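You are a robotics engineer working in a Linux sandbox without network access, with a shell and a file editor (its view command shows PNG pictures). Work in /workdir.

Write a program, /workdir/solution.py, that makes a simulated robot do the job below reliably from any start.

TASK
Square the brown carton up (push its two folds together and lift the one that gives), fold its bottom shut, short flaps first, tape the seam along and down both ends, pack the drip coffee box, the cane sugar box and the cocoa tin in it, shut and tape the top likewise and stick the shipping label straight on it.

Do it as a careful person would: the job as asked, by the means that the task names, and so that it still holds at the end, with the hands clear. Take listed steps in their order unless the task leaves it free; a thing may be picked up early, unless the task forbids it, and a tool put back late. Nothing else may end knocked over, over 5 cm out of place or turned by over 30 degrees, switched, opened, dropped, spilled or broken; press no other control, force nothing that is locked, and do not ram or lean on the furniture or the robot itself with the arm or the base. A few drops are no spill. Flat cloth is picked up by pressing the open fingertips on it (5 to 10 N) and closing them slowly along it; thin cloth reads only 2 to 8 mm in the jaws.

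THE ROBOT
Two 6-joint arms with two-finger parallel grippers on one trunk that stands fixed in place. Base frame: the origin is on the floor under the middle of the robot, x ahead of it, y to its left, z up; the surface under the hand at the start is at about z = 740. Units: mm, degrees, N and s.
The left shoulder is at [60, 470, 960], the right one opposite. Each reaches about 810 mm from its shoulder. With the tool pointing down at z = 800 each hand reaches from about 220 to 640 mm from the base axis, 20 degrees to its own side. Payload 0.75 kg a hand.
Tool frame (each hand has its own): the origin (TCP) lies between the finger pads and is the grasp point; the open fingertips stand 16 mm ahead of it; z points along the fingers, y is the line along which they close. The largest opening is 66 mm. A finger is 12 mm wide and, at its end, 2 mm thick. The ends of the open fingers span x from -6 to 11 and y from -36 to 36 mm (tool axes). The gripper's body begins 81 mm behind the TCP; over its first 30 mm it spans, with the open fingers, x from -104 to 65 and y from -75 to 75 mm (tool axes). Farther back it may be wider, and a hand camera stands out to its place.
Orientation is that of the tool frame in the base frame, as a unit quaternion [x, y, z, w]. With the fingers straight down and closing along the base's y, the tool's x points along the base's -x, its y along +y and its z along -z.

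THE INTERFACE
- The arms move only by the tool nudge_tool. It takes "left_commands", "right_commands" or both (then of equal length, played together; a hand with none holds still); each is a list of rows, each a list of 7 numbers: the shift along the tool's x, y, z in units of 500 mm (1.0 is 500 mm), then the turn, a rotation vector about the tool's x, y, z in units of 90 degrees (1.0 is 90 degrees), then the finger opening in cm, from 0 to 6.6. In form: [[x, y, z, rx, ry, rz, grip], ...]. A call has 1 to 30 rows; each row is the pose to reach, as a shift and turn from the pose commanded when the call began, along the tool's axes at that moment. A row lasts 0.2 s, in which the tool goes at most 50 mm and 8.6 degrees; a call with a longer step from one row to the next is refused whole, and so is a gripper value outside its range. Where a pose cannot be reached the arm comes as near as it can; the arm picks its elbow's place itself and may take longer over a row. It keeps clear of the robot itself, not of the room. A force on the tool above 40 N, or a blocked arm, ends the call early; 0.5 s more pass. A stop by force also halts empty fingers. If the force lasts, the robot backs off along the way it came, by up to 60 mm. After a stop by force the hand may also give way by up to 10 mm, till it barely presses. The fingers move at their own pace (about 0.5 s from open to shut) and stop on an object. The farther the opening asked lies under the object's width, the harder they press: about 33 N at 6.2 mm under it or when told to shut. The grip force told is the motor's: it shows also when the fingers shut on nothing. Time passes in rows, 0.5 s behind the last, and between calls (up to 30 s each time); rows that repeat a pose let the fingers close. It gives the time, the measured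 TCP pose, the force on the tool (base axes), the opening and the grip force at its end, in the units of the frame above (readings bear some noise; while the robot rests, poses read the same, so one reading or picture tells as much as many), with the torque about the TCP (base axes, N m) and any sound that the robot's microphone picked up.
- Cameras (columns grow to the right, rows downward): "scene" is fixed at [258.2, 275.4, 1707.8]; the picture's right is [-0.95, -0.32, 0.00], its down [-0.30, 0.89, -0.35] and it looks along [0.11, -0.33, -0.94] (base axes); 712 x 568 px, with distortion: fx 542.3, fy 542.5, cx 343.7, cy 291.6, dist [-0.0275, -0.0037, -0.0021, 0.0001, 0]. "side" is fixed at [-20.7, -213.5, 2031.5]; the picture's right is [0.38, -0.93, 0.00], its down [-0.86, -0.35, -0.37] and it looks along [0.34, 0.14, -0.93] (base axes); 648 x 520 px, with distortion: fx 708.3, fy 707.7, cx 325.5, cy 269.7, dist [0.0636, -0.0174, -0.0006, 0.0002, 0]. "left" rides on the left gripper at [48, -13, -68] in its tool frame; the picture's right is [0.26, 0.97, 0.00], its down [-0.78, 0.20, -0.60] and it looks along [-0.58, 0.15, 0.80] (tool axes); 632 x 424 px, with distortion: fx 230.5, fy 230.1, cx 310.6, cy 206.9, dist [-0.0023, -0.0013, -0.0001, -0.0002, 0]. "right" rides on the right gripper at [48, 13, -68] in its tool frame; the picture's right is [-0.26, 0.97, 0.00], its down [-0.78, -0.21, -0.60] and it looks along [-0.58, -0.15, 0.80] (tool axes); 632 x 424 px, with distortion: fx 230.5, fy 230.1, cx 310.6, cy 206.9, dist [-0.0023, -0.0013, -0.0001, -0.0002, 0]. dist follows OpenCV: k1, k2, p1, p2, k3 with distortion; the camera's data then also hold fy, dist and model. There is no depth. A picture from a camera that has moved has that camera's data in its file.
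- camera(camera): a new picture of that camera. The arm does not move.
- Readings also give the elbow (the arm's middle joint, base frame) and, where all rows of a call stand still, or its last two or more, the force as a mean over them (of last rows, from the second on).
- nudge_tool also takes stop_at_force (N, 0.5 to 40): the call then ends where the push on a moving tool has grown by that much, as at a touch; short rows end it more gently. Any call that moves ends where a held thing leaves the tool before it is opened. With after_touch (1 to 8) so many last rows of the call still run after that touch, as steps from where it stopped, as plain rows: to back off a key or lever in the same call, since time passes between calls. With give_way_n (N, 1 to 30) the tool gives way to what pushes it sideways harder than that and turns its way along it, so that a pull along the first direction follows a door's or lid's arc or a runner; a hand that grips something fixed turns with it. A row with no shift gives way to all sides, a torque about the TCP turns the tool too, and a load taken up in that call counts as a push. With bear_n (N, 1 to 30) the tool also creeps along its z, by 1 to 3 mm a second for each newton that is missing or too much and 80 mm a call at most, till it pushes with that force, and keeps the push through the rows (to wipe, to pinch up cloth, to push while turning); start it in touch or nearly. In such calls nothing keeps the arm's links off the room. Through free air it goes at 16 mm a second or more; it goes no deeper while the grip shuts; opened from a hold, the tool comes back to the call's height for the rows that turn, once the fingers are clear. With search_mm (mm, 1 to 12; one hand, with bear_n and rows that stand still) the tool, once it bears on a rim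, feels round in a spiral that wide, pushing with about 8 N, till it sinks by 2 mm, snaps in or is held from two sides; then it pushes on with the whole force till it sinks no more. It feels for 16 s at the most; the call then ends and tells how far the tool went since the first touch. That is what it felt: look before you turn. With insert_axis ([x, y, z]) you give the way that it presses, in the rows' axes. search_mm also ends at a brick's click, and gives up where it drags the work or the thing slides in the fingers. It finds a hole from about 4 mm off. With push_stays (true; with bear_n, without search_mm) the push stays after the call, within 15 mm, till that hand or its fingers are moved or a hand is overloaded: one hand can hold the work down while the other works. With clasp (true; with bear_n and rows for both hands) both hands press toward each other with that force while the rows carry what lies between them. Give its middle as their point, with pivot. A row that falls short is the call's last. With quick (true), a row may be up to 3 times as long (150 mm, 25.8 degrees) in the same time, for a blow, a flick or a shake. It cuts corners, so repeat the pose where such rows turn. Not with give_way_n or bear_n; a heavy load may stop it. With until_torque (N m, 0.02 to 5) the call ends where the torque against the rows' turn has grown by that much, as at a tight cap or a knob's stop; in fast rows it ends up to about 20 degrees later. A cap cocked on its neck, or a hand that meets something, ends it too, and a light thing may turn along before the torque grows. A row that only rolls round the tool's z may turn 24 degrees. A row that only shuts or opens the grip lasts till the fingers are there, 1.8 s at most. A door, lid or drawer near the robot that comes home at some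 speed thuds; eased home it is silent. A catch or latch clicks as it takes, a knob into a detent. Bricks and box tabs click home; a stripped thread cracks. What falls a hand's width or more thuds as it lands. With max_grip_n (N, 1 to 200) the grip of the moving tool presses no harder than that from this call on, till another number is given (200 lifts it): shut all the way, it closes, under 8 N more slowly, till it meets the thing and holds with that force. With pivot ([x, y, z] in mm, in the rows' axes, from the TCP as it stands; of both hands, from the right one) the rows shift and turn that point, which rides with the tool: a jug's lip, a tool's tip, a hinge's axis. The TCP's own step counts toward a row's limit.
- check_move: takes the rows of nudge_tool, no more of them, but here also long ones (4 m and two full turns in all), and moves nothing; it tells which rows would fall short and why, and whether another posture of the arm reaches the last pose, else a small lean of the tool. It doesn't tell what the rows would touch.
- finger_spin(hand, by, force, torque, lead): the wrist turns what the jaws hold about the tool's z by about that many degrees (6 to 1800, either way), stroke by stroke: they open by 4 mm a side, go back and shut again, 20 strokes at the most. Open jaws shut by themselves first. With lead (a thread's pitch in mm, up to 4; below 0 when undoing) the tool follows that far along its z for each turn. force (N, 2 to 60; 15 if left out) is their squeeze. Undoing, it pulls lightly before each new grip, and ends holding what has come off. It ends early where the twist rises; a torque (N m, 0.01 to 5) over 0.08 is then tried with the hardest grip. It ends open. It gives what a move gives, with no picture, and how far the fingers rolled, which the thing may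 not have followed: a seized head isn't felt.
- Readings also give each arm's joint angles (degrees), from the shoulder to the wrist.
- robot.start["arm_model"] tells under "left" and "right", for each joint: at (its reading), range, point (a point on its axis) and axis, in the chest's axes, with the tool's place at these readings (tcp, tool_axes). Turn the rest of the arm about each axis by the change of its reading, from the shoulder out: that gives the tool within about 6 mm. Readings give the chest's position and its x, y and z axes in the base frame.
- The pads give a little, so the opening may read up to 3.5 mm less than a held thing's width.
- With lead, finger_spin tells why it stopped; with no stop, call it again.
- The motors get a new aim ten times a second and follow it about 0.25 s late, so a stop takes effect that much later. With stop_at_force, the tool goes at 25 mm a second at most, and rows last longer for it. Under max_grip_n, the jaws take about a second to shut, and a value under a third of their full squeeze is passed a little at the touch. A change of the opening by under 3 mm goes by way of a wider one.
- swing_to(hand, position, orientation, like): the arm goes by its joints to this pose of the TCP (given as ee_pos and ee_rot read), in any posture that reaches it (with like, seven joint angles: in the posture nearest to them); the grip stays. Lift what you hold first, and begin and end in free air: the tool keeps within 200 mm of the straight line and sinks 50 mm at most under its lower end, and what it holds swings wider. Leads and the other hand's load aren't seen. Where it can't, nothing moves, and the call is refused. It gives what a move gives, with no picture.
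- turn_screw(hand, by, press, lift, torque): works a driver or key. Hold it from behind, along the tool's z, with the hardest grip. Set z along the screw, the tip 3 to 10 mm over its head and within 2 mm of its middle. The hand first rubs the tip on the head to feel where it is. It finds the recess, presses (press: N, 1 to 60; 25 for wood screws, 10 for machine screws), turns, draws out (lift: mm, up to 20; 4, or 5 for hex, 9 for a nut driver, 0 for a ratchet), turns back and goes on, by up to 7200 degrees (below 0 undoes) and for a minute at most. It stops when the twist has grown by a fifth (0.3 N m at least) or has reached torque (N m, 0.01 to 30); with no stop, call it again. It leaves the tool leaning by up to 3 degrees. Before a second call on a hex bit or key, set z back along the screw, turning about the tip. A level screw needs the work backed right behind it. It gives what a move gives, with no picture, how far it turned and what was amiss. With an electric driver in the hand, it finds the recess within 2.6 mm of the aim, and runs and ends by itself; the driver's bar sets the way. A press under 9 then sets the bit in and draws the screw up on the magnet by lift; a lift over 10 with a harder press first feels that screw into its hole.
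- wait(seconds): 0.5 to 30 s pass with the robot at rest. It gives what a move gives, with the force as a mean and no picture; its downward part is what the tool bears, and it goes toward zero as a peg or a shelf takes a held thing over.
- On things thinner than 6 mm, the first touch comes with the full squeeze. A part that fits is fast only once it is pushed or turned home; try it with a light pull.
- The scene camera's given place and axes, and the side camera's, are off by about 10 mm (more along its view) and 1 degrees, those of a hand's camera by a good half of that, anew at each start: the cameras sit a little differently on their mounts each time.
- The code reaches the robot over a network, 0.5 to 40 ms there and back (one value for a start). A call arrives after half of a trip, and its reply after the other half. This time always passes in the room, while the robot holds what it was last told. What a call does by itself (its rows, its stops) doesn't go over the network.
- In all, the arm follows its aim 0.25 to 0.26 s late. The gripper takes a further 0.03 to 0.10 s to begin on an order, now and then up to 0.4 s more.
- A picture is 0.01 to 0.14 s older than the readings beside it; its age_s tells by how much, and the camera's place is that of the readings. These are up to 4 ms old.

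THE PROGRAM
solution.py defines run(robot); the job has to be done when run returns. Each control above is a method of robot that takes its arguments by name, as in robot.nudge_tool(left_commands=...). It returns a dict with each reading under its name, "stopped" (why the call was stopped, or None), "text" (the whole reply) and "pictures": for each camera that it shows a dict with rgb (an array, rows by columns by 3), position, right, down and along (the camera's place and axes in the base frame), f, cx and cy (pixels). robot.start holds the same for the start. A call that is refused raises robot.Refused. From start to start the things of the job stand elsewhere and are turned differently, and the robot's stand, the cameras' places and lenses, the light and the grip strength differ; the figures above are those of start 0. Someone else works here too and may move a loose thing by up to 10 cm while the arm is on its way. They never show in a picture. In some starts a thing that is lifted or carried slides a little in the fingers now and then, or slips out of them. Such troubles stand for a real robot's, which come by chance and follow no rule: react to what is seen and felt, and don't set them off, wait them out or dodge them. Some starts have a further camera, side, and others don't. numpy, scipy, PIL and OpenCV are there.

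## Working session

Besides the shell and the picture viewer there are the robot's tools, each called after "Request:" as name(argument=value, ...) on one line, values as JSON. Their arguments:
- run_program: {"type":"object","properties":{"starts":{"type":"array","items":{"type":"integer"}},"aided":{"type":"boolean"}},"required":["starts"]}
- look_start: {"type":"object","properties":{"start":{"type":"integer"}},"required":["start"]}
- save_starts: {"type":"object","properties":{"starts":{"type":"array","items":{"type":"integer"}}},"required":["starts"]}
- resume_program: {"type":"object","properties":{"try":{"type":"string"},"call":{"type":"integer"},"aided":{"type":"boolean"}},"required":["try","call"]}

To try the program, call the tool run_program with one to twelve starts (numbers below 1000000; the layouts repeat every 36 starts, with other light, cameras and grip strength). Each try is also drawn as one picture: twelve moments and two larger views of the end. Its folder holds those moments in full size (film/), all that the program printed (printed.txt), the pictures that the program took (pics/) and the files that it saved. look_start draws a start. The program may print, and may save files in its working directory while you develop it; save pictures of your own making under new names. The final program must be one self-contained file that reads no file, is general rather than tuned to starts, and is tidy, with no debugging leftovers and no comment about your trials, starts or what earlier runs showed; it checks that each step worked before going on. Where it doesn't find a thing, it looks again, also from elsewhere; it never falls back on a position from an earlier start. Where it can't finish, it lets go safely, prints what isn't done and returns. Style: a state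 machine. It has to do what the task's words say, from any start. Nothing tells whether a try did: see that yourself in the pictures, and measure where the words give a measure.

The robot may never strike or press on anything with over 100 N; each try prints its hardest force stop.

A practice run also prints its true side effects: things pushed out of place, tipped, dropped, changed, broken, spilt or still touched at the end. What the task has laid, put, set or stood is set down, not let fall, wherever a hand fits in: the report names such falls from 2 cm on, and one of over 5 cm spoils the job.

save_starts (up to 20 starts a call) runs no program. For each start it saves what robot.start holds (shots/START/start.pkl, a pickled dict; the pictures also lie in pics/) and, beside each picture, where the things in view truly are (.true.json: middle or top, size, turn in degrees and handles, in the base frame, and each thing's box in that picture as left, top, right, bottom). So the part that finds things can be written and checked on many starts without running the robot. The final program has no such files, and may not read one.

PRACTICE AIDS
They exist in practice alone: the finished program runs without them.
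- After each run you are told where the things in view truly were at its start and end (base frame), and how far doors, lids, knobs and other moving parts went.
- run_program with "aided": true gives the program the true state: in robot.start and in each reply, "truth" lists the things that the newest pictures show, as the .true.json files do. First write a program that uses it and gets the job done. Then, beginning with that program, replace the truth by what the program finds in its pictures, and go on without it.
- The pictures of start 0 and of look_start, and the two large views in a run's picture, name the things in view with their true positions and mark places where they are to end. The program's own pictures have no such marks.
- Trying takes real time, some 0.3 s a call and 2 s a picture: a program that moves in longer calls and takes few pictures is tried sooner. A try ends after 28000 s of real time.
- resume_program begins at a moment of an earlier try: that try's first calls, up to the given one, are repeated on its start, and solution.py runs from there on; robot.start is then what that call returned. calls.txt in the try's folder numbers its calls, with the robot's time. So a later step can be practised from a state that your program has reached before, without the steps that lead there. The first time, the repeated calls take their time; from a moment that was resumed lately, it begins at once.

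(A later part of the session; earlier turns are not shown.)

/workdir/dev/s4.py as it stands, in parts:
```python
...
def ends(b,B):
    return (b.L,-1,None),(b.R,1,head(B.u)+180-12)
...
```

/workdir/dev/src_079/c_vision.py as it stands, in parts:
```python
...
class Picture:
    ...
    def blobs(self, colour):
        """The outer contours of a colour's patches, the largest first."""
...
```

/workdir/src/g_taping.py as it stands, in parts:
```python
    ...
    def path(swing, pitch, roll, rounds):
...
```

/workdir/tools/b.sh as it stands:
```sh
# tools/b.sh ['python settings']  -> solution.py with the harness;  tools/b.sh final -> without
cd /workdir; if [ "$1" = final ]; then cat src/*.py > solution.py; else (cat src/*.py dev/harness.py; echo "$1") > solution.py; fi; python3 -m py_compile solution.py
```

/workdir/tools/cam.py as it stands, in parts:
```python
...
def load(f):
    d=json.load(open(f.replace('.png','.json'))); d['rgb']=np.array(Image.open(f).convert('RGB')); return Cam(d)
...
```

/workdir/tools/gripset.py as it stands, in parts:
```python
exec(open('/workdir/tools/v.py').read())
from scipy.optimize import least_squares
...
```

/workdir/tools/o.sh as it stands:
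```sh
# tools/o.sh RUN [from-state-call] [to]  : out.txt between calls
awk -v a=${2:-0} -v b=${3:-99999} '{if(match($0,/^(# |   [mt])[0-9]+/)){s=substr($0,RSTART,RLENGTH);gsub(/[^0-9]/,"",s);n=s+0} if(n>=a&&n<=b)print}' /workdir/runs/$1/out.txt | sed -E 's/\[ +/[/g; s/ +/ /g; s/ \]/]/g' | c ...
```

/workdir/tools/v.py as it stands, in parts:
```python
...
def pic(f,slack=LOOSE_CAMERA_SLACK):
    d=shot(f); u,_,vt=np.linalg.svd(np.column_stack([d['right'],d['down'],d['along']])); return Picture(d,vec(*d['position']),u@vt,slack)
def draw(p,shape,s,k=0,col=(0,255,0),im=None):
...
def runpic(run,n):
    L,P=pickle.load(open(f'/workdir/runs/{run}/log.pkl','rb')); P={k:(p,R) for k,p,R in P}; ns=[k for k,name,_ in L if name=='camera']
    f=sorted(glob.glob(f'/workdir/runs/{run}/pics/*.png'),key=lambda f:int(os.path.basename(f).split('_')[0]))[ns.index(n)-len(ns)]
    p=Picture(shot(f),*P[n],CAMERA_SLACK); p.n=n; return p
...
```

Request:
resume_program(try="078_start226", call=193, aided=true)

```text
start 226: the program ran to its end; ended at 466 s after 93 calls; force stops 0; side effects: none; picture: runs/081_start226/film.png
truly, at the start (base frame, mm): brown carton middle [462.0, -138.0, 742.0], turned -100.0 degrees; drip coffee box middle [361.0, 79.0, 761.0], turned -128.0 degrees; brown carton inside top [419.0, -131.0, 818.0], turned -100.0 degrees; cane sugar box middle [393.0, 242.0, 755.0], turned -6.0 degrees; cocoa tin middle [495.0, 87.0, 760.0], turned -26.0 degrees; shipping label middle [531.0, 208.0, 815.0], turned -90.0 degrees; brown carton left bottom flap middle [384.0, -94.0, 748.0], turned to 0.0 degrees (shut 90.0, open 0.0); brown carton front bottom flap middle [375.0, -123.0, 742.0], turned to 0.0 degrees (shut 90.0, open 0.0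); brown carton left wall middle [468.0, -108.0, 748.0], turned to 2.0 degrees (shut 90.0, open 0.0); brown carton back bottom flap middle [349.0, -271.0, 751.0], turned to 0.0 degrees (shut 90.0, open 0.0); brown carton back wall middle [437.0, -286.0, 751.0], turned to 178.0 degrees (shut 90.0, open 0.0); label feeder middle [564.0, 208.0, 777.0], turned -90.0 degrees; brown carton left top flap middle [551.0, -123.0, 748.0], turned to 0.0 degrees (shut 90.0, open 0.0); brown carton front top flap middle [550.0, -153.0, 742.0], turned to 0.0 degrees (shut 90.0, open 0.0); brown carton back top flap middle [524.0, -301.0, 751.0], turned to 0.0 degrees (shut 90.0, open 0.0); red tape gun middle [457.0, -508.0, 769.0], turned 10.0 degrees
truly, at the end (base frame, mm): brown carton middle [319.0, -150.0, 866.0], turned -54.0 degrees; drip coffee box middle [491.0, 398.0, 761.0], turned 0.0 degrees; brown carton inside top [381.0, -105.0, 911.0], turned -54.0 degrees; cane sugar box middle [347.0, 398.0, 755.0], turned -1.0 degrees; cocoa tin middle [328.0, 291.0, 760.0], turned 5.0 degrees; shipping label middle [531.0, 208.0, 815.0], turned -90.0 degrees; brown carton right bottom flap middle [422.0, -160.0, 915.0], turned to 87.2 degrees (shut 90.0, open 0.0); brown carton front bottom flap middle [343.0, -132.0, 940.0], turned to 52.5 degrees (shut 90.0, open 0.0); brown carton right wall middle [444.0, -190.0, 866.0], turned to 89.8 degrees (shut 90.0, open 0.0)
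truly, parts that move: brown carton left bottom flap turns from 90 (shut) to 0 (open) degrees: 0 at the start, 0 to 127.3 on the way, 87.2 at the end; brown carton front bottom flap turns from 90 (shut) to 0 (open) degrees: 0 at the start, -53.3 to 90.3 on the way, 52.5 at the end; brown carton left wall turns from 90 (shut) to 0 (open) degrees: 2 at the start, 2 to 92.6 on the way, 89.8 at the end; brown carton back bottom flap turns from 90 (shut) to 0 (open) degrees: 0 at the start, -53.5 to 90.3 on the way, 52.6 at the end; brown carton back wall turns from 90 (shut) to 0 (open) degrees: 178 at the start, 87.4 to 178 on the way, 90.2 at the end; brown carton left top flap turns from 90 (shut) to 0 (open) degrees: 0 at the start, 0 to 0 on the way, 0 at the end; brown carton front top flap turns from 90 (shut) to 0 (open) degrees: 0 at the start, 0 to 2.4 on the way, 0.1 at the end; brown carton back top flap turns from 90 (shut) to 0 (open) degrees: 0 at the start, -0.2 to 2.3 on the way, 1.4 at the end
```

```bash
cd /workdir; r=$(ls runs | grep 081_); W=150 tools/o.sh $r | grep -v find | head -70
```

```text
# 193 splay t=301 real=2
 m195 l [282 73 1161] e[0 1 3] F[-1 1 -2] g66 bbf=52 fbf=52 lbf=87 rbf=87
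 m200 r [268 -175 1157] e[-1 -1 -1] F[-2 -2 -2] g65 bbf=52 fbf=52 lbf=87 rbf=87
 = carton [365.9 -52.2 -55.6] flaps [82 84 50 53] err [-3.2 3.5] 0.4 z 866 bbf=52 fbf=52 lbf=87 rbf=87
 enter 202 left room 14 option [0] [60 1 106 -2 22 3]
 enter 204 right room 14 option [0] [25 21 80 51 82 -96]
 m208 l [364 -40 1004] e[0 2 -1] F[-4 4 -2] g0 r [367 -62 1006] e[-1 -1 1] F[1 0 1] g0 bbf=52 fbf=52 lbf=87 rbf=87
 m209 l [364 -44 953] e[-2 -3 4] F[-2 -2 3] g0 r [369 -61 958] e[3 2 8] F[7 4 2] g0 bbf=57 fbf=56 lbf=88 rbf=88
 m210 l [461 11 954] e[-4 -5 -1] F[-1 -4 6] g0 r [267 -121 956] e[0 -1 2] F[6 4 4] g0 bbf=-52 fbf=-52 lbf=72 lw=93 rbf=63
 m212 l [417 -14 1043] e[-3 1 -3] F[-5 7 -3] g0 r [315 -90 1048] e[3 -1 2] F[0 0 -3] g0 bbf=-13 fbf=-13 lbf=72 lw=92 rbf=63
# 212 shut t=332 real=39
 m215 l [277 75 1158] e[0 -2 0] F[0 1 -1] g66 bbf=-13 fbf=-13 lbf=72 lw=92 rbf=63
 m220 r [264 -171 1158] e[-1 0 0] F[-2 -1 -1] g66 bbf=-13 fbf=-13 lbf=72 lw=92 rbf=63
 = carton [363.9 -50.7 -67.6] flaps [55 55 -14 -14] err [-4.2 4.2] 1.8 z 866 bbf=-13 fbf=-13 lbf=72 lw=92 rbf=63
 enter 222 left room 14 option [0] [36 12 124 -86 -51 101]
 enter 225 right room 14 option [0] [15 15 119 -96 -60 1]
 m229 l [309 80 865] e[-1 0 -1] F[0 0 2] g66 r [416 -182 867] e[-1 -1 1] F[1 -1 2] g66 bbf=-13 fbf=-13 lbf=72 lw=92 rbf=63
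 m230 l [321 53 866] e[-1 1 -1] F[-4 6 3] g66 r [407 -155 867] e[1 -1 0] F[3 -2 -2] g66 bbf=-13 fbf=-13 lbf=72 rbf=63
 m231 l [321 52 866] e[0 0 -1] F[-10 17 2] g66 r [408 -155 868] e[2 -2 1] F[9 -13 -5] g66 bbf=-13 fbf=-13 lbf=72 rbf=63
 m232 l [311 -7 866] e[-5 1 0] F[-12 17 4] g66 r [441 -191 867] e[1 1 2] F[4 -12 2] g66 bbf=-13 fbf=-13 lbf=72 lw=88 rbf=63
 m233 l [312 -8 864] e[-4 0 -1] F[-3 3 1] g66 r [443 -193 867] e[2 -1 1] F[-2 0 -1] g66 bbf=-13 fbf=-13 lbf=72 lw=88 rbf=63
 m234 l [300 14 865] e[-2 2 -1] F[2 -3 -2] g66 r [455 -213 868] e[1 0 2] F[-5 0 2] g66 bbf=-13 fbf=-13 lbf=72 lw=88 rbf=63
 m235 l [295 23 1068] e[-1 2 2] F[-1 0 -3] g66 r [460 -221 1072] e[1 0 6] F[0 0 -2] g66 bbf=-13 fbf=-13 lbf=72 lw=88 rbf=63
 = carton [377.9 -99.2 -55.9] flaps [55 55 -15 -13] err [-3. 4.8] -0.2 z 866 bbf=-13 fbf=-13 lbf=72 lw=88 rbf=63
 enter 243 left room 14 option [0] [62 -2 117 0 3 0]
 enter 245 right room 14 option [0] [9 26 77 60 95 -108]
 m249 l [292 19 962] e[-5 -2 1] F[1 -2 3] g40 r [459 -221 962] e[0 -2 1] F[2 0 1] g40 bbf=-13 fbf=-13 lbf=72 lw=88 rbf=63
 m250 l [317 -3 959] e[2 3 -2] F[-2 4 0] g40 r [441 -193 964] e[0 0 3] F[5 0 -1] g40 bbf=-13 fbf=-13 lbf=72 lw=88 rbf=63
 m251 l [343 -46 891] e[0 3 -5] F[-2 2 3] g40 r [413 -150 895] e[0 0 -1] F[-4 -1 4] g40 bbf=-13 fbf=-13 lbf=127 rbf=124
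 m253 l [342 -43 942] e[2 0 2] F[3 -5 -1] g40 r [417 -156 943] e[1 -1 3] F[0 0 -2] g40 bbf=-13 fbf=-13 lbf=76 rbf=73
 m254 l [377 83 967] e[-1 1 -1] F[3 -2 0] g66 r [373 -271 970] e[0 0 2] F[4 1 -1] g66 bbf=-13 fbf=-13 lbf=76 rbf=73
 m255 l [420 15 963] e[-1 1 0] F[-2 4 0] g66 r [332 -204 965] e[1 0 2] F[4 1 0] g66 bbf=-13 fbf=-13 lbf=76 rbf=73
 m256 l [386 -16 920] e[-3 -3 2] F[2 -1 4] g66 r [365 -178 920] e[1 2 2] F[-6 -2 5] g66 bbf=-8 fbf=-13 lbf=105 lw=88 rbf=105
 m257 l [386 -26 935] e[-1 -2 5] F[2 0 1] g66 r [369 -166 935] e[0 3 5] F[-5 -3 9] g66 bbf=17 fbf=19 lbf=98 lw=88 rbf=99
 m258 l [369 -42 943] e[-5 -3 4] F[3 1 1] g66 r [385 -155 943] e[2 3 5] F[-4 -1 6] g66 bbf=44 fbf=47 lbf=97 lw=88 rbf=97
 m259 l [365 -40 936] e[-3 -2 3] F[2 2 12] g50 r [386 -157 935] e[-2 4 3] F[-7 0 8] g48 bbf=56 fbf=58 lbf=97 rbf=97
 m260 l [363 -41 929] e[0 -2 3] F[5 -1 12] g34 r [391 -155 929] e[-2 4 3] F[-8 0 10] g33 bbf=68 fbf=69 lbf=96 rbf=97
 m262 l [362 -47 944] e[-7 -5 5] F[-1 2 -1] g66 r [389 -149 944] e[0 6 5] F[3 2 1] g66 bbf=46 fbf=47 lbf=94 rbf=95
 m263 l [354 -15 963] e[0 1 1] F[2 -5 -1] g66 r [404 -180 962] e[0 1 0] F[0 0 -3] g66 bbf=29 fbf=30 lbf=84 rbf=84
 m264 l [430 -32 1031] e[2 3 0] F[-4 6 -2] g0 r [327 -162 1033] e[0 1 2] F[1 0 -2] g0 bbf=29 fbf=30 lbf=84 rbf=84
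 m265 l [424 -39 978] e[1 0 0] F[1 1 2] g0 r [332 -159 979] e[-1 1 1] F[1 0 2] g0 bbf=29 fbf=30 lbf=84 rbf=84
 m266 l [383 -65 923] e[-4 -2 3] F[-2 2 17] g0 r [371 -134 923] e[3 2 4] F[3 -2 16] g0 
 m268 l [386 -62 991] e[-2 1 1] F[0 -1 -3] g0 r [367 -136 990] e[-2 0 1] F[-1 0 -2] g0 bbf=52 fbf=52 lbf=87 rbf=87
# 268 check_flaps t=442 real=180
 m270 l [291 32 1163] e[0 1 5] F[4 -9 7] g66 bbf=52 fbf=52 lbf=87 rbf=87
 m275 r [267 -211 1159] e[0 -1 1] F[1 0 -2] g66 bbf=52 fbf=52 lbf=87 rbf=87
 = carton [377.2 -101.6 -52.8] flaps [83 81 50 54] err [-2. 4.] 0.6 z 866 bbf=52 fbf=52 lbf=87 rbf=87
# 277 hold t=452 real=195
 enter 277 left room 14 option [0] [62 23 79 0 33 0]
 m279 l [354 -69 999] e[1 1 1] F[3 -6 0] g66 bbf=52 fbf=52 lbf=87 rbf=87
 m280 l [354 -68 948] e[1 1 0] F[0 0 5] g66 bbf=61 fbf=62 lbf=88 rbf=88
 m281 l [354 -71 923] e[1 -1 2] F[0 -1 14] g66 
 = carton [380.1 -97.3 -52.8] flaps [90 90 90 90] err [-0.3 7.4] 0.9 z 866 
# 283 tape t=460 real=207
 m284 l [346 -53 1029] e[1 1 1] F[0 0 -4] g66 bbf=53 fbf=52 lbf=87 rbf=87
# 286 end t=466 real=215
```

```bash
cd /workdir; tools/b.sh final; cat > tools/ends.py <<'E'
# tools/ends.py RUNNO : for each try, the seam views (bottom, top) from both ends and the label view
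exec(open('/workdir/tools/v.py').read())
def crop(f):
    p=pic(f); im=cv2.imread(f); bl=[b for b in p.blobs('card')]
    if not bl: return np.zeros((200,200,3),'u1')
    b=bl[0]; c=(b.min(0)+b.max(0))/2; s=int(max(np.ptp(b,axis=0))*1.1)
    return cv2.resize(cv2.getRectSubPix(im,(s,s),tuple(map(float,c))),(200,200),interpolation=cv2.INTER_CUBIC)[::-1,::-1].copy()
rows=[]
for d in sorted(glob.glob(f'/workdir/runs/{sys.argv[1]}_start*'),key=lambda d:int(d.split('start')[1])):
    fs=sorted(glob.glob(d+'/pics/*.png'),key=lambda f:int(os.path.basename(f).split('_')[0]))[20:]
    J=[json.load(open(f.replace('.png','.json'))) for f in fs]
    seam=[k for k in range(3,len(fs)) if [('left' in os.path.basename(f),'right' in os.path.basename(f)) for f in fs[k-3:k+1]]==[(True,False),(False,True)]*2 and J[k]['position'][0]>J[k-2]['position'][0]+40 and J[k]['position'][1]<J[k-2]['position'][1]-40]
    groups=[k for k in seam if not any(0<j-k<16 for j in seam)][-2:]
    ims=[crop(fs[j]) for k in groups for j in (k-1,k)]; ims+=[ims[0]*0]*(4-len(ims)); ims+=[crop(fs[-1])]
    ims.append(cv2.resize(cv2.imread(d+'/film.png')[700:900,250:450],(200,200)))
    cv2.putText(ims[0],d.split('start')[1],(2,14),0,.5,(0,0,255),1); rows.append(np.hstack(ims))
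for k in (0,1): 
    if rows[6*k:]: cv2.imwrite(f'/workdir/view/ends{k}.png',np.vstack(rows[6*k:6*k+6]))
E
python3 tools/ends.py 079; cat src/g_taping.py
```

```text
# ------------------------------------------------------------------------------------------------ taping

GUN_GRIP = (vec(-192, 33.2, -3), pitched(0, 90, 180))   # the TCP's pose in the gun's frame
GUN_MASS_CENTRE, GUN_WEIGHT = vec(-130, 45, 0), 3.5
ROLLER = 12.0                                           # its radius
END_WALL = OUTER_LENGTH + ROLLER
DOWN_THE_END, NEAR_EDGE = -48, -4   # heights over the top: of the strip's ends, and of the end wall's upper edge

# For a gun that is lifted by its handle's end: the hand's swing and pitch in taking it, and the hand's place along
# the gun, its height and its pitch in laying it down.
HANDLE_LEANS = ((0, 90), (0, 70), (0, 110), (90, 70), (90, 110), (0, 50), (0, 130), (90, 55), (90, 125))
LOWERING = ((30, 310, 50), (10, 260, 50), (-40, 235, 55), (-70, 195, 60), (-60, 100, 65))


def with_gun(roller, axes, grip, push=NONE):
    return Pose(roller + axes @ grip[0], axes @ grip[1], 0, push)


def gun_axes(box, lean):
    """The gun's axes when it leans in the plane of the carton's seam."""
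    co, si = cos_sin(lean)
    x, y = box.u * co - Z * si, Z * co + box.u * si
    return np.column_stack([x, y, np.cross(x, y)])


def reaches_far_end(arm, box):
    return arm.spare_reach(with_gun(box.at(-END_WALL), gun_axes(box, 24), GUN_GRIP)) > 25


def bear_gun(arm, grip):
    arm.tip = -grip[1].T @ grip[0]
    arm.load = grip[1].T @ (GUN_MASS_CENTRE - grip[0]), GUN_WEIGHT


def gun_lift(gun, twist, x):
    """The hand's way from where it grips the lying gun, askew by twist: it turns the gun on the table, rolls it up
    over its back edge, so that its weight does not twist it in the fingers, and lifts it."""
    grip = (GUN_GRIP[0] - 7 * Z, GUN_GRIP[1])
    across, edge = turn(90 * Z), vec(-106, 114, -29)
    pivot = vec(x, -470, GUN_HEIGHT) + across @ (edge - grip[0] * LEVEL)
    first = with_gun(gun.at(*-GUN_HANDLE[:2], GUN_HEIGHT), turn(gun.heading * Z), grip)
    path = [first._replace(R=turn(twist * Z) @ first.R)]
    for roll in np.linspace(0, 72, 13):
        axes = across @ turn(-roll * X)
        path.append(with_gun(pivot - axes @ edge + (2 + roll / 30) * Z, axes, grip))
    return path + [path[-1].shifted(vec(10, 0, 60)), Pose(vec(520, -470, 1060), pitched(0, 0), 0, NONE)]


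def tip_gun_over(hands, gun):
    """Push a gun that stands on its roll over, so that it comes to lie with its hub up. The fingers rise as they
    push, or it would only slide."""
    arm = hands.right
    arm.tip = TIP
    keys = ((70, 190), (70, 60), (45, 60), (10, 95), (-15, 108), (-50, 116), (-50, 190))
    hands.move(right=hands.enter(arm, [[arm.pose(gun.at(125, v, TABLE + z), pitch, grip=0) for v, z in keys]
                                       for pitch in (90, 75, 60, 45)], ("gun",)), step=12)


def grip_handle(hands):
    hands.grip(hands.right, 0, 5)
    if not 16 < hands.gap(hands.right) < 32:
        hands.grip(hands.right, OPEN)
        raise Setback("the gun's handle is not in the fingers")


def rehang_gun(hands, gun, home, hub_down):
    """Lift the gun by its handle's end till it hangs from the fingers, and lay it down at home with its hub up."""
    def path(swing, pitch, roll, rounds):
        def hand(point, heading, pitch, grip=0, swing=0):
            return arm.pose(point + (TABLE + 5) * Z, pitch, heading + swing, roll + swing, grip)

        first = gun.heading + 180 * hub_down
        last = first + wrap(home.heading - first) + 360 * rounds
        taken = gun.at(-42, 0, 0 if hub_down else 8)
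        return [*(hand(taken + z * Z, first, pitch, grip, swing) for z, grip in ((70, OPEN), (0, 50), (80, 0))),
                *(hand(over.at(30, 0, 310), heading, 90) for heading in np.linspace(first, last, 4)),
                *(hand(over.at(u, 0, z), last, pitch) for u, z, pitch in LOWERING),
                hand(home.at(-42, 0, 10), last, 85), hand(home.at(-42, 0, 130), last, 85, 50)]

    arm = hands.right
    arm.tip = TIP
    over = Frame(*home.at(max(0, 420 - home.origin[0]))[:2], home.heading)   # from there it is drawn home
    poses = hands.enter(arm, [path(*lean, roll, rounds) for lean in HANDLE_LEANS
                              for rounds in (0, 1, -1) for roll in (0, 180)], ("gun",))
    hands.move(right=poses[1], step=12)
    grip_handle(hands)
    arm.holding = "gun"
    try:
        hands.move(right=poses[2:-1], step=15)
    finally:
        arm.holding = None
        hands.grip(arm, 50)
    hands.move(right=poses[-1])


def measure_grip(eyes, grip, spread):
    """How far the gun sits otherwise in the right hand than grip has it."""
    hands = eyes.hands
    picture = eyes.snap(hands.right)
    picture.slack = picture.slack / 4
    shape, red = held_gun(hands.where(hands.right), grip, spread), picture.keep_broad("red")   # the fingers mirror it

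    def likeness(x):
        expected = picture.filled(picture.silhouette(shape.hulls(x)))
        return (expected & red).sum() / (expected | red).sum()

    guess = max((vec(slid, 0, 0, 0) for slid in range(-60, 31, 3)), key=likeness)
    if abs(guess[0]) > 24:
        raise Setback("the gun has slid in the fingers")
    sighting = fit(shape, guess, [picture])
    return sighting.x if sighting.quality > 0.25 else guess


class TapeRun:
    """One strip of tape: up the carton's +u end, along the seam and down the other end, feeling for the edges and
    listening for the tape as it comes off the roll.

    A key gives the roller's goal in the seam's plane: how far along, how high over the top, the gun's lean, and the
    push along and down. The leans are such that the pushes do not pry the fingers open."""

    def __init__(self, eyes, box, grip, bare):
        self.eyes, self.hands, self.arm, self.box, self.grip = eyes, eyes.hands, eyes.hands.right, box, grip
        self.along, self.top = -box.u, box.at(z=5.5)
        self.bare = bare          # which of the TAPE_SPOTS have no tape yet
        self.first_gap = self.hands.gap(self.arm)
        self.prying = -1          # which way the push pries the fingers open
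        self.offset = NONE        # where the roller was felt to be, less where the readings have it
        self.heard_at = -math.inf
        self.detours = [-12, 12, 0, -24, 24]
        self.aside, self.trim, self.key = 0.0, 0.0, (-END_WALL - 5, 65, 145, 0, 0)

    def held(self):
        """The grip, turned by as much as the fingers are pried open."""
        wider = max(0, self.hands.gap(self.arm) - self.first_gap - 0.1)
        pry = self.prying * (3 * wider + min(2.5, 5 * max(0, wider - 0.15)))
        return self.grip[0], turn(pry * Z) @ self.grip[1]

    def look(self, trust=1.0):
        """Correct the grip by a share of what the hand's camera shows; by all of it if the gun has slid."""
        change = measure_grip(self.eyes, self.held(), vec(2, 2, 6, 0.8))
        if abs(change[0]) > 9:
            self.grip, self.offset = shifted_grip(self.grip, change * (1, 1, 1, 0)), NONE
        else:
            self.grip = shifted_grip(self.grip, change * (0, trust, trust, 0))

    def pose(self, key):
        along, height, lean, push, press = key
        roller = self.top - self.offset + self.along * along + Z * height + self.box.v * (self.aside - self.trim)
        return with_gun(roller, gun_axes(self.box, lean), self.held(), push * self.along - press * Z)

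    @property
    def place(self):
        d = self.hands.tip(self.arm) + self.offset - self.top
        return vec(d @ self.along, d[2])

    def go(self, *keys, step=10):
        """Move through keys; returns what was heard on the way."""
        before = len(self.hands.sounds)
        route = between([self.key, *keys], lambda d: max(2, norm(d[:2]) / step, abs(d[2]) / 4))
        bear_gun(self.arm, self.held())
        self.hands.move(right=[self.pose(key) for key in route], step=max(step, 24))
        self.key = keys[-1]
        bear_gun(self.arm, self.held())
        self.trim = np.clip(0.7 * self.trim + 0.3 * self.hands.lag(self.arm) @ self.box.v, -10, 10)
        if "rip" in self.hands.sounds[before:]:
            self.heard_at = self.key[0]
        return self.hands.sounds[before:]

    def felt(self, axis, value):
        """Take it that the roller is at this value of an axis; returns how far off it seemed."""
        miss = self.place[axis] - value
        self.offset = self.offset - (self.along, Z)[axis] * miss
        if norm(self.offset) > 36:
            raise Setback("the roller is not where it should be")
        return miss

    def settle(self, axis, key):
        for leeway in (2, 2, 3, 4, 5):
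            self.go(key)
            if abs(self.felt(axis, key[axis])) < leeway:
                return
        raise Setback("the roller did not find the carton")

    def roll_to_edge(self, axis, sense, keys, expected):
        """Roll on till the surface falls away, and take the roller's place from that edge."""
        before = 0
        for key in keys:
            self.go(key)
            fell = max(0, sense * self.felt(axis, key[axis]))
            if key[1 - axis] > expected and fell > min(3.5, max(5 - before, 0.6 * before)):
                fell += before
                break
            before = fell if fell > 1.2 else 0
        else:
            raise Setback("the roller did not find the carton's edge")
        past = math.sqrt(ROLLER ** 2 - max(0, ROLLER - fell) ** 2)
        self.felt(axis, keys[0][axis] + sense * fell)
        self.felt(1 - axis, past + (OUTER_LENGTH if axis else NEAR_EDGE))
        self.key = (*self.place, *self.key[2:])

    def on_end(self, height, away=0, push=0):
        lean = ramp(self.top[2] + height - TABLE, (50, 143), (105, 170))
        return -END_WALL - away, height, lean, push, -push / 6

    def on_top(self, along, up=0, press=5):
        return along, ROLLER + up, ramp(along, (-97, 98), (-83, 90), (-20, 90), (78, 38)), press / 10, press

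    def up_the_end(self):
        self.go(self.key)
        for push in (4, 5.5):
            self.look()
            self.go(self.on_end(30, 35), self.on_end(-5, 35), self.on_end(DOWN_THE_END, 35), step=20)
            self.go(self.on_end(DOWN_THE_END, 12))
            self.settle(0, self.on_end(DOWN_THE_END, 0, 2.5))
            self.roll_to_edge(0, 1, [self.on_end(height, 0, push) for height in range(DOWN_THE_END, 40, 8)], -24)
            self.go((-114, 24, self.key[2], 0, 0))
            if self.heard_at > -math.inf or not self.bare[:3].any():
                break
        self.blame_the_grip()
        self.go((-108, 24, 140, 0, 0))
        self.look()
        self.land(-100)
        self.heard_at = -97

    def blame_the_grip(self):
        """While the gun is level, a miss in height comes from how it sits in the fingers, and will turn with it."""
        tilt = math.degrees(self.offset[2] / norm(self.grip[0]))
        self.grip, self.offset = (self.grip[0], turn(tilt * Z) @ self.grip[1]), self.offset * LEVEL

    def land(self, along):
        """Set the roller down on the top; if it drops over the edge instead, a little farther on."""
        for up, press in ((14, 0), (7, 0), (0, 4.5)):
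            self.go(self.on_top(along, up, press))
        if self.place[1] < ROLLER - 6 or self.place[0] < along - 4:
            self.go(self.on_top(along - 8, 14, 0))
            self.offset = self.offset - 9 * self.along
            self.go(self.on_top(along, 14, 0))
        self.settle(1, self.on_top(along, 0, 4.5))

    def step_on_top(self, along):
        """Roll a little way, and hop over what may stop the roller."""
        for _ in range(3):
            self.go(self.on_top(along))
            stuck = self.place[0]
            if stuck > along - 8:
                self.felt(1, ROLLER)
                return
            self.key = self.on_top(stuck)
            self.go(self.on_top(stuck, 12, 0), self.on_top(stuck + 16, 12, 0), self.on_top(stuck + 16))
        raise Setback("the roller is stuck")

    def roll_on_top(self, goal):
        """Roll to a place. Where no tape has come off for a stretch, go back and try again a little to one side."""
        while self.key[0] < goal:
            self.step_on_top(min(goal, self.key[0] + 20))
            here = self.key[0]
            if not self.bare[3:-3][abs(TAPE_SPOTS[3:-3, 0] + here) < 30].all():
                self.heard_at = here
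            if here - self.heard_at > 32 and self.detours:
                self.go(self.on_top(here, 14, 0))
                self.aside = self.detours.pop(0)
                self.land(max(-101, self.heard_at - 20))

    def along_the_seam(self):
        """Once the tape holds the flaps, the left hand makes way and pins the carton beside the seam."""
        def pin(u, v, z, pitch, heading=self.box.heading - 58, press=0):
            return left.pose(self.box.at(u, v, z), pitch, heading, grip=0, push=-press * Z)

        left = self.hands.left
        self.roll_on_top(-20)
        self.hands.move(left=left.pose(self.box.at(-55, 0, 40), 45), step=12)
        self.hands.move(left=[pin(-70, 90, 60, 58, None), pin(-60, 90, 60, 45), pin(0, 62, 25, 32)], step=30)
        self.hands.move(left=pin(0, 62, 9, 32, press=10), step=6)
        self.roll_on_top(78)
        self.roll_to_edge(1, -1, [self.on_top(along, 0, 4.5) for along in range(84, 150, 6)], 85)

    def down_the_end(self):
        """Roll down the far end, from just under its edge, and lean the gun till its blade cuts the tape."""
        def on_wall(height, push=4, lean=24):
            return END_WALL + 7 * (push == 0), height, lean, -push, 0

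        def roll(*heights):
            for height in heights:
                self.go(on_wall(height, lean=24 + 6 * (height < -30)))
                self.felt(0, END_WALL)

        def set_on(height):
            self.go(on_wall(height, 0))
            self.settle(0, on_wall(height - 3, 3))
            return self.offset

        self.go(on_wall(8, 0, 38), on_wall(-4, 0))
        self.look(0.4)
        self.prying, self.heard_at = 1, -math.inf
        for first, aside in ((-5, 0), (-1, -10), (1, 20)):
            self.aside += aside
            on_the_wall = set_on(first)
            for _ in range(4):
                roll(first)
                if self.place[1] > first - 3:
                    break
            roll(-12)
            if self.place[1] > -4:   # the roller has climbed onto the edge
                self.offset = on_the_wall
                self.go(on_wall(3, 0))
                set_on(-3)
            roll(-20, -29, -38)
            if self.heard_at > -math.inf or not self.bare[-3:].any():
                break
            self.go(on_wall(-38, 0))
        roll(DOWN_THE_END, DOWN_THE_END - 6)
        for lean in range(36, 70, 6):
            if self.go(on_wall(DOWN_THE_END - 6, lean=lean))[-1:] == ["snap"]:
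                break

    def leave(self):
        """Back off the carton and fly the gun over it to the near end."""
        along, height, lean = self.key[:3]
        if abs(along) > OUTER_LENGTH:
            along = math.copysign(END_WALL + 40, along)
        self.offset = NONE
        self.go((along, height + 10, max(lean, 45), 0, 0))
        places = along, min(along, 40), -END_WALL - 50
        self.go(*((place, 60, ramp(place, (40, 130), (160, 70)), 0, 0) for place in places), step=24)
```

View /workdir/view/ends0.png

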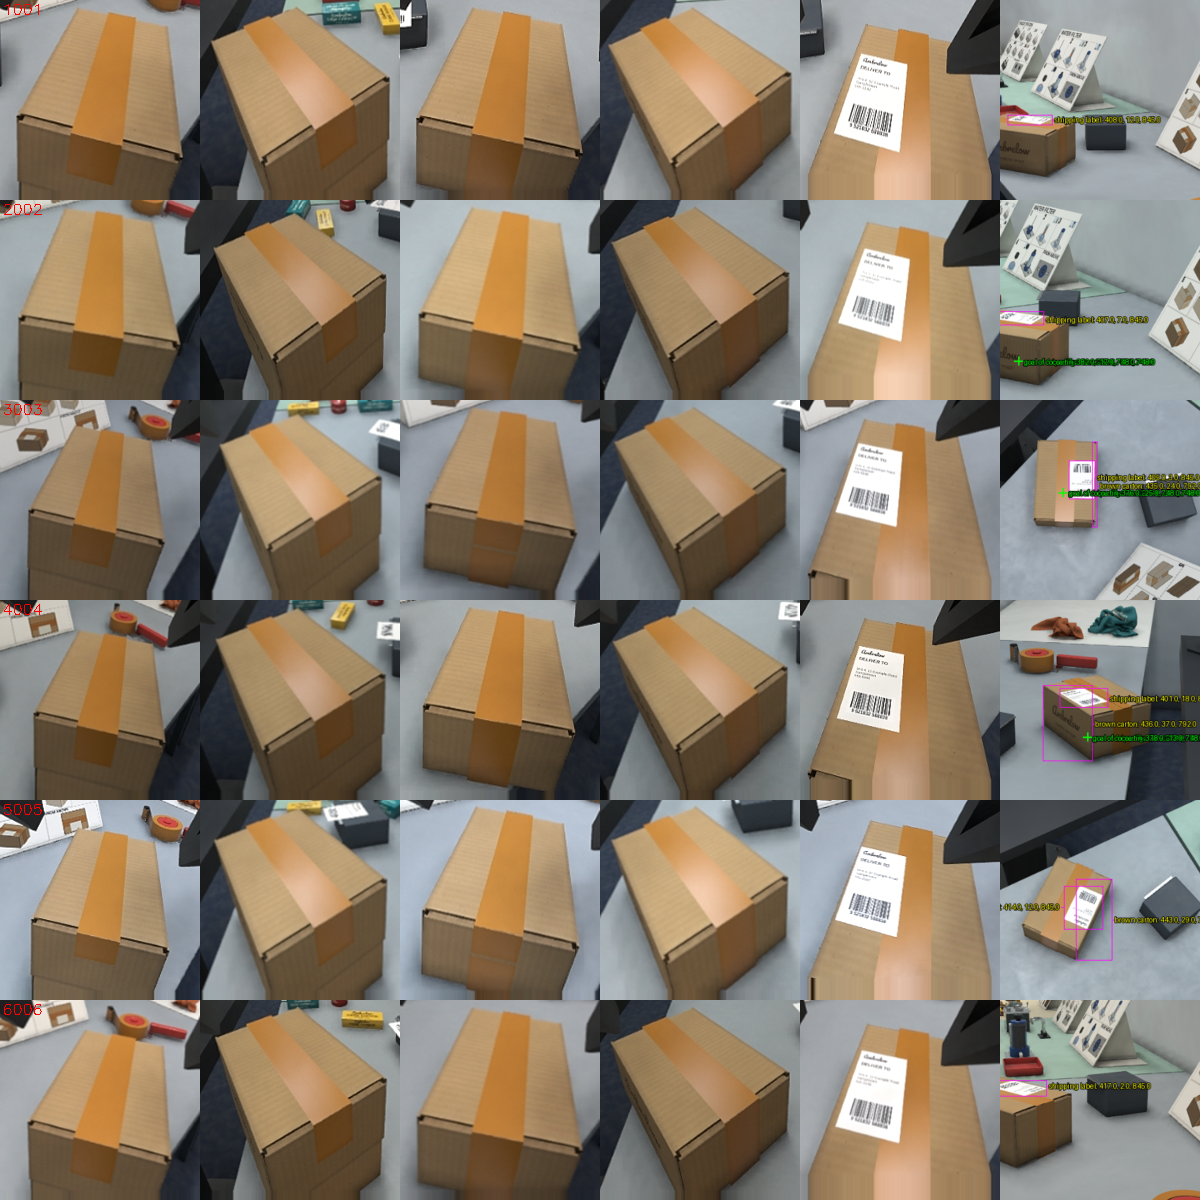

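View /workdir/view/ends1.png

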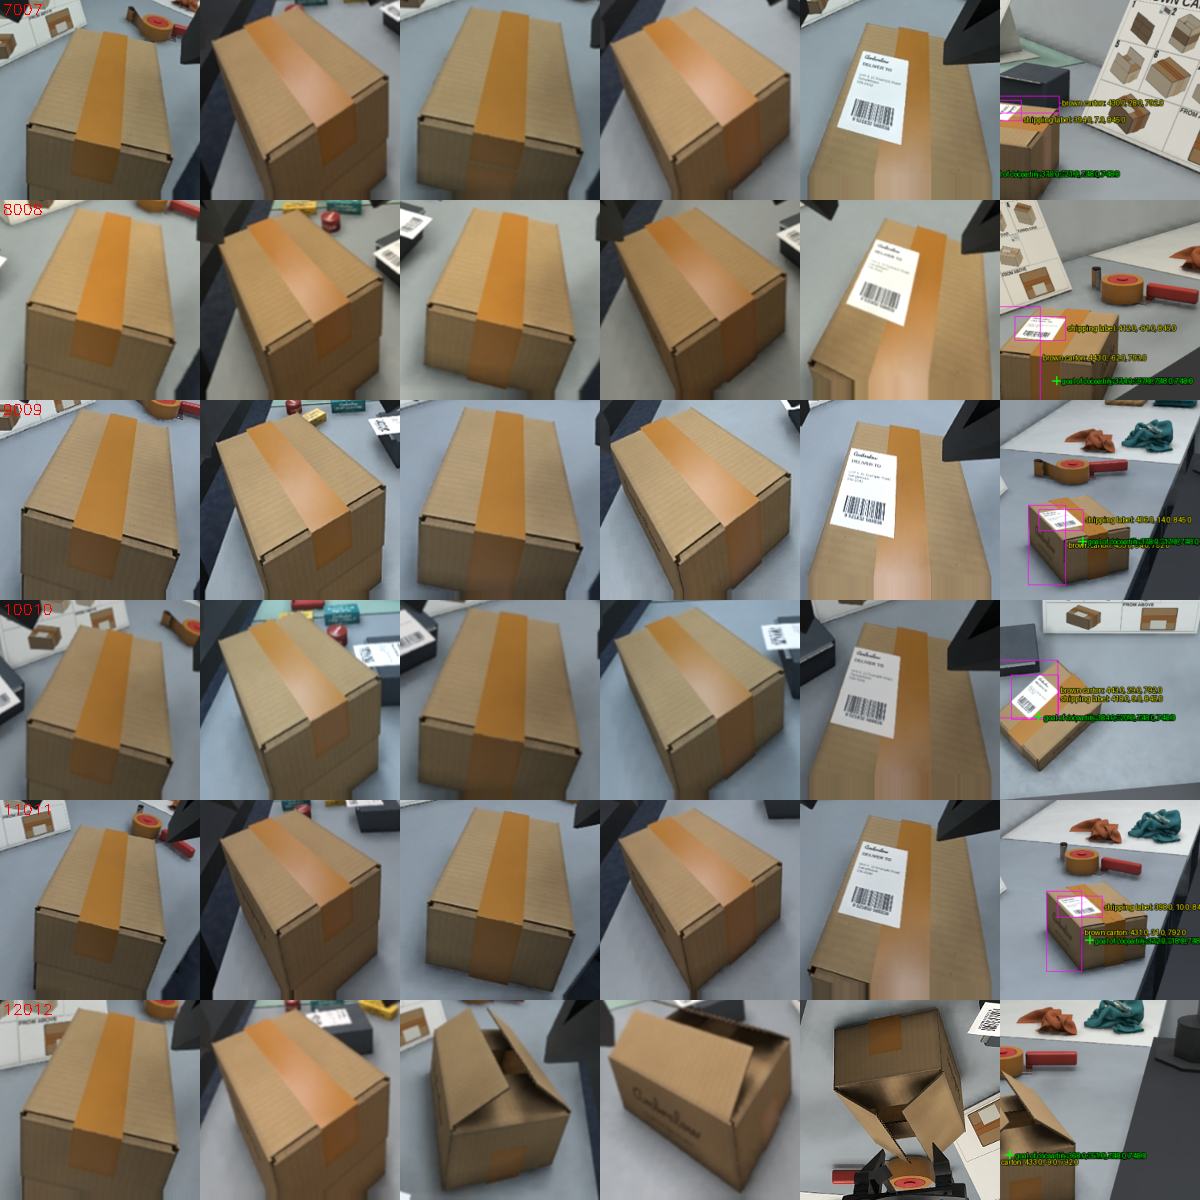

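```bash
cd /workdir; tools/b.sh final; awk 'length>120' solution.py; python3 -m pyflakes solution.py 2>&1 | head -5; grep -nE "truth|open\(|pickle|harness" solution.py; cp solution.py dev/final_082.py; cp -r src dev/src_082; grep -n "def splay_flaps" -A30 solution.py
```

```text
python3.13: No module named pyflakes
1091:def spring_open(hands, flat, arrived):
2210:        crease = spring_open(self.hands, flat, self.scene.still_there)
1205:def splay_flaps(hands, box, flaps, arrived):
1206-    """Bend the long flaps outward, and the short ones unless they are creased already; box is at the height of the
1207-    short flaps' creases."""
1208-    def script(pose, end, flip):
1209-        def bend(out, half, pitches, leaning):
1210-            def on(angle, off=0):
1211-                co, si = cos_sin(angle)
1212-                normal = out * co + Z * si
1213-                point = box.origin + out * (half - 56 * si) + Z * (6 + 56 * co) - normal * (4 + off)
1214-                push = normal * np.clip(-angle / 8, 0, 3.5) * (off == 0)
1215-                under_edge = end * box.u * ramp(angle, (44, 0), (52, 9)) - out * ramp(angle, (5, 0), (54, 24))
1216-                pitch = ramp(angle, (-55, pitches[0]), (0, pitches[1]), (5, pitches[1]), (25, 40))
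1217-                return pose(point + under_edge, pitch, flip, 0, push)
1218-
1219-            start = np.clip(leaning, 0, 54)
1220-            inside = on(start).shifted(-out * ramp(start, (0, 18), (54, 2)))
1221-            above = inside.shifted(55 * Z)
1222-            return [([above.shifted(20 * Z + 80 * end * box.u * (half == HALF_WIDTH)), above], 0),
1223-                    ([inside, on(start)], 0),
1224-                    ([on(t) for t in np.linspace(start, -55, 14)], 3),
1225-                    ([on(-27, 3), on(-5, 12), on(-5, 12).shifted(70 * Z)], 0)]
1226-
1227-        legs = bend(-end * box.v, HALF_WIDTH, (62, 62), max(flaps[2:]))
1228-        return legs if max(flaps[:2]) > CREASED else legs + bend(end * box.u, HALF_LENGTH, (58, 72), max(flaps[:2]))
1229-
1230-    both_ends(hands, box, script, arrived)
1231-
1232-
1233-def fold_flaps(hands, box, flaps, deepest, arrived):
1234-    """Crease the short flaps in; then, with one finger holding a short flap down, roll the other finger over a long
1235-    flap; then crease the long flaps. They spring back partly and hold the short ones under them."""
```

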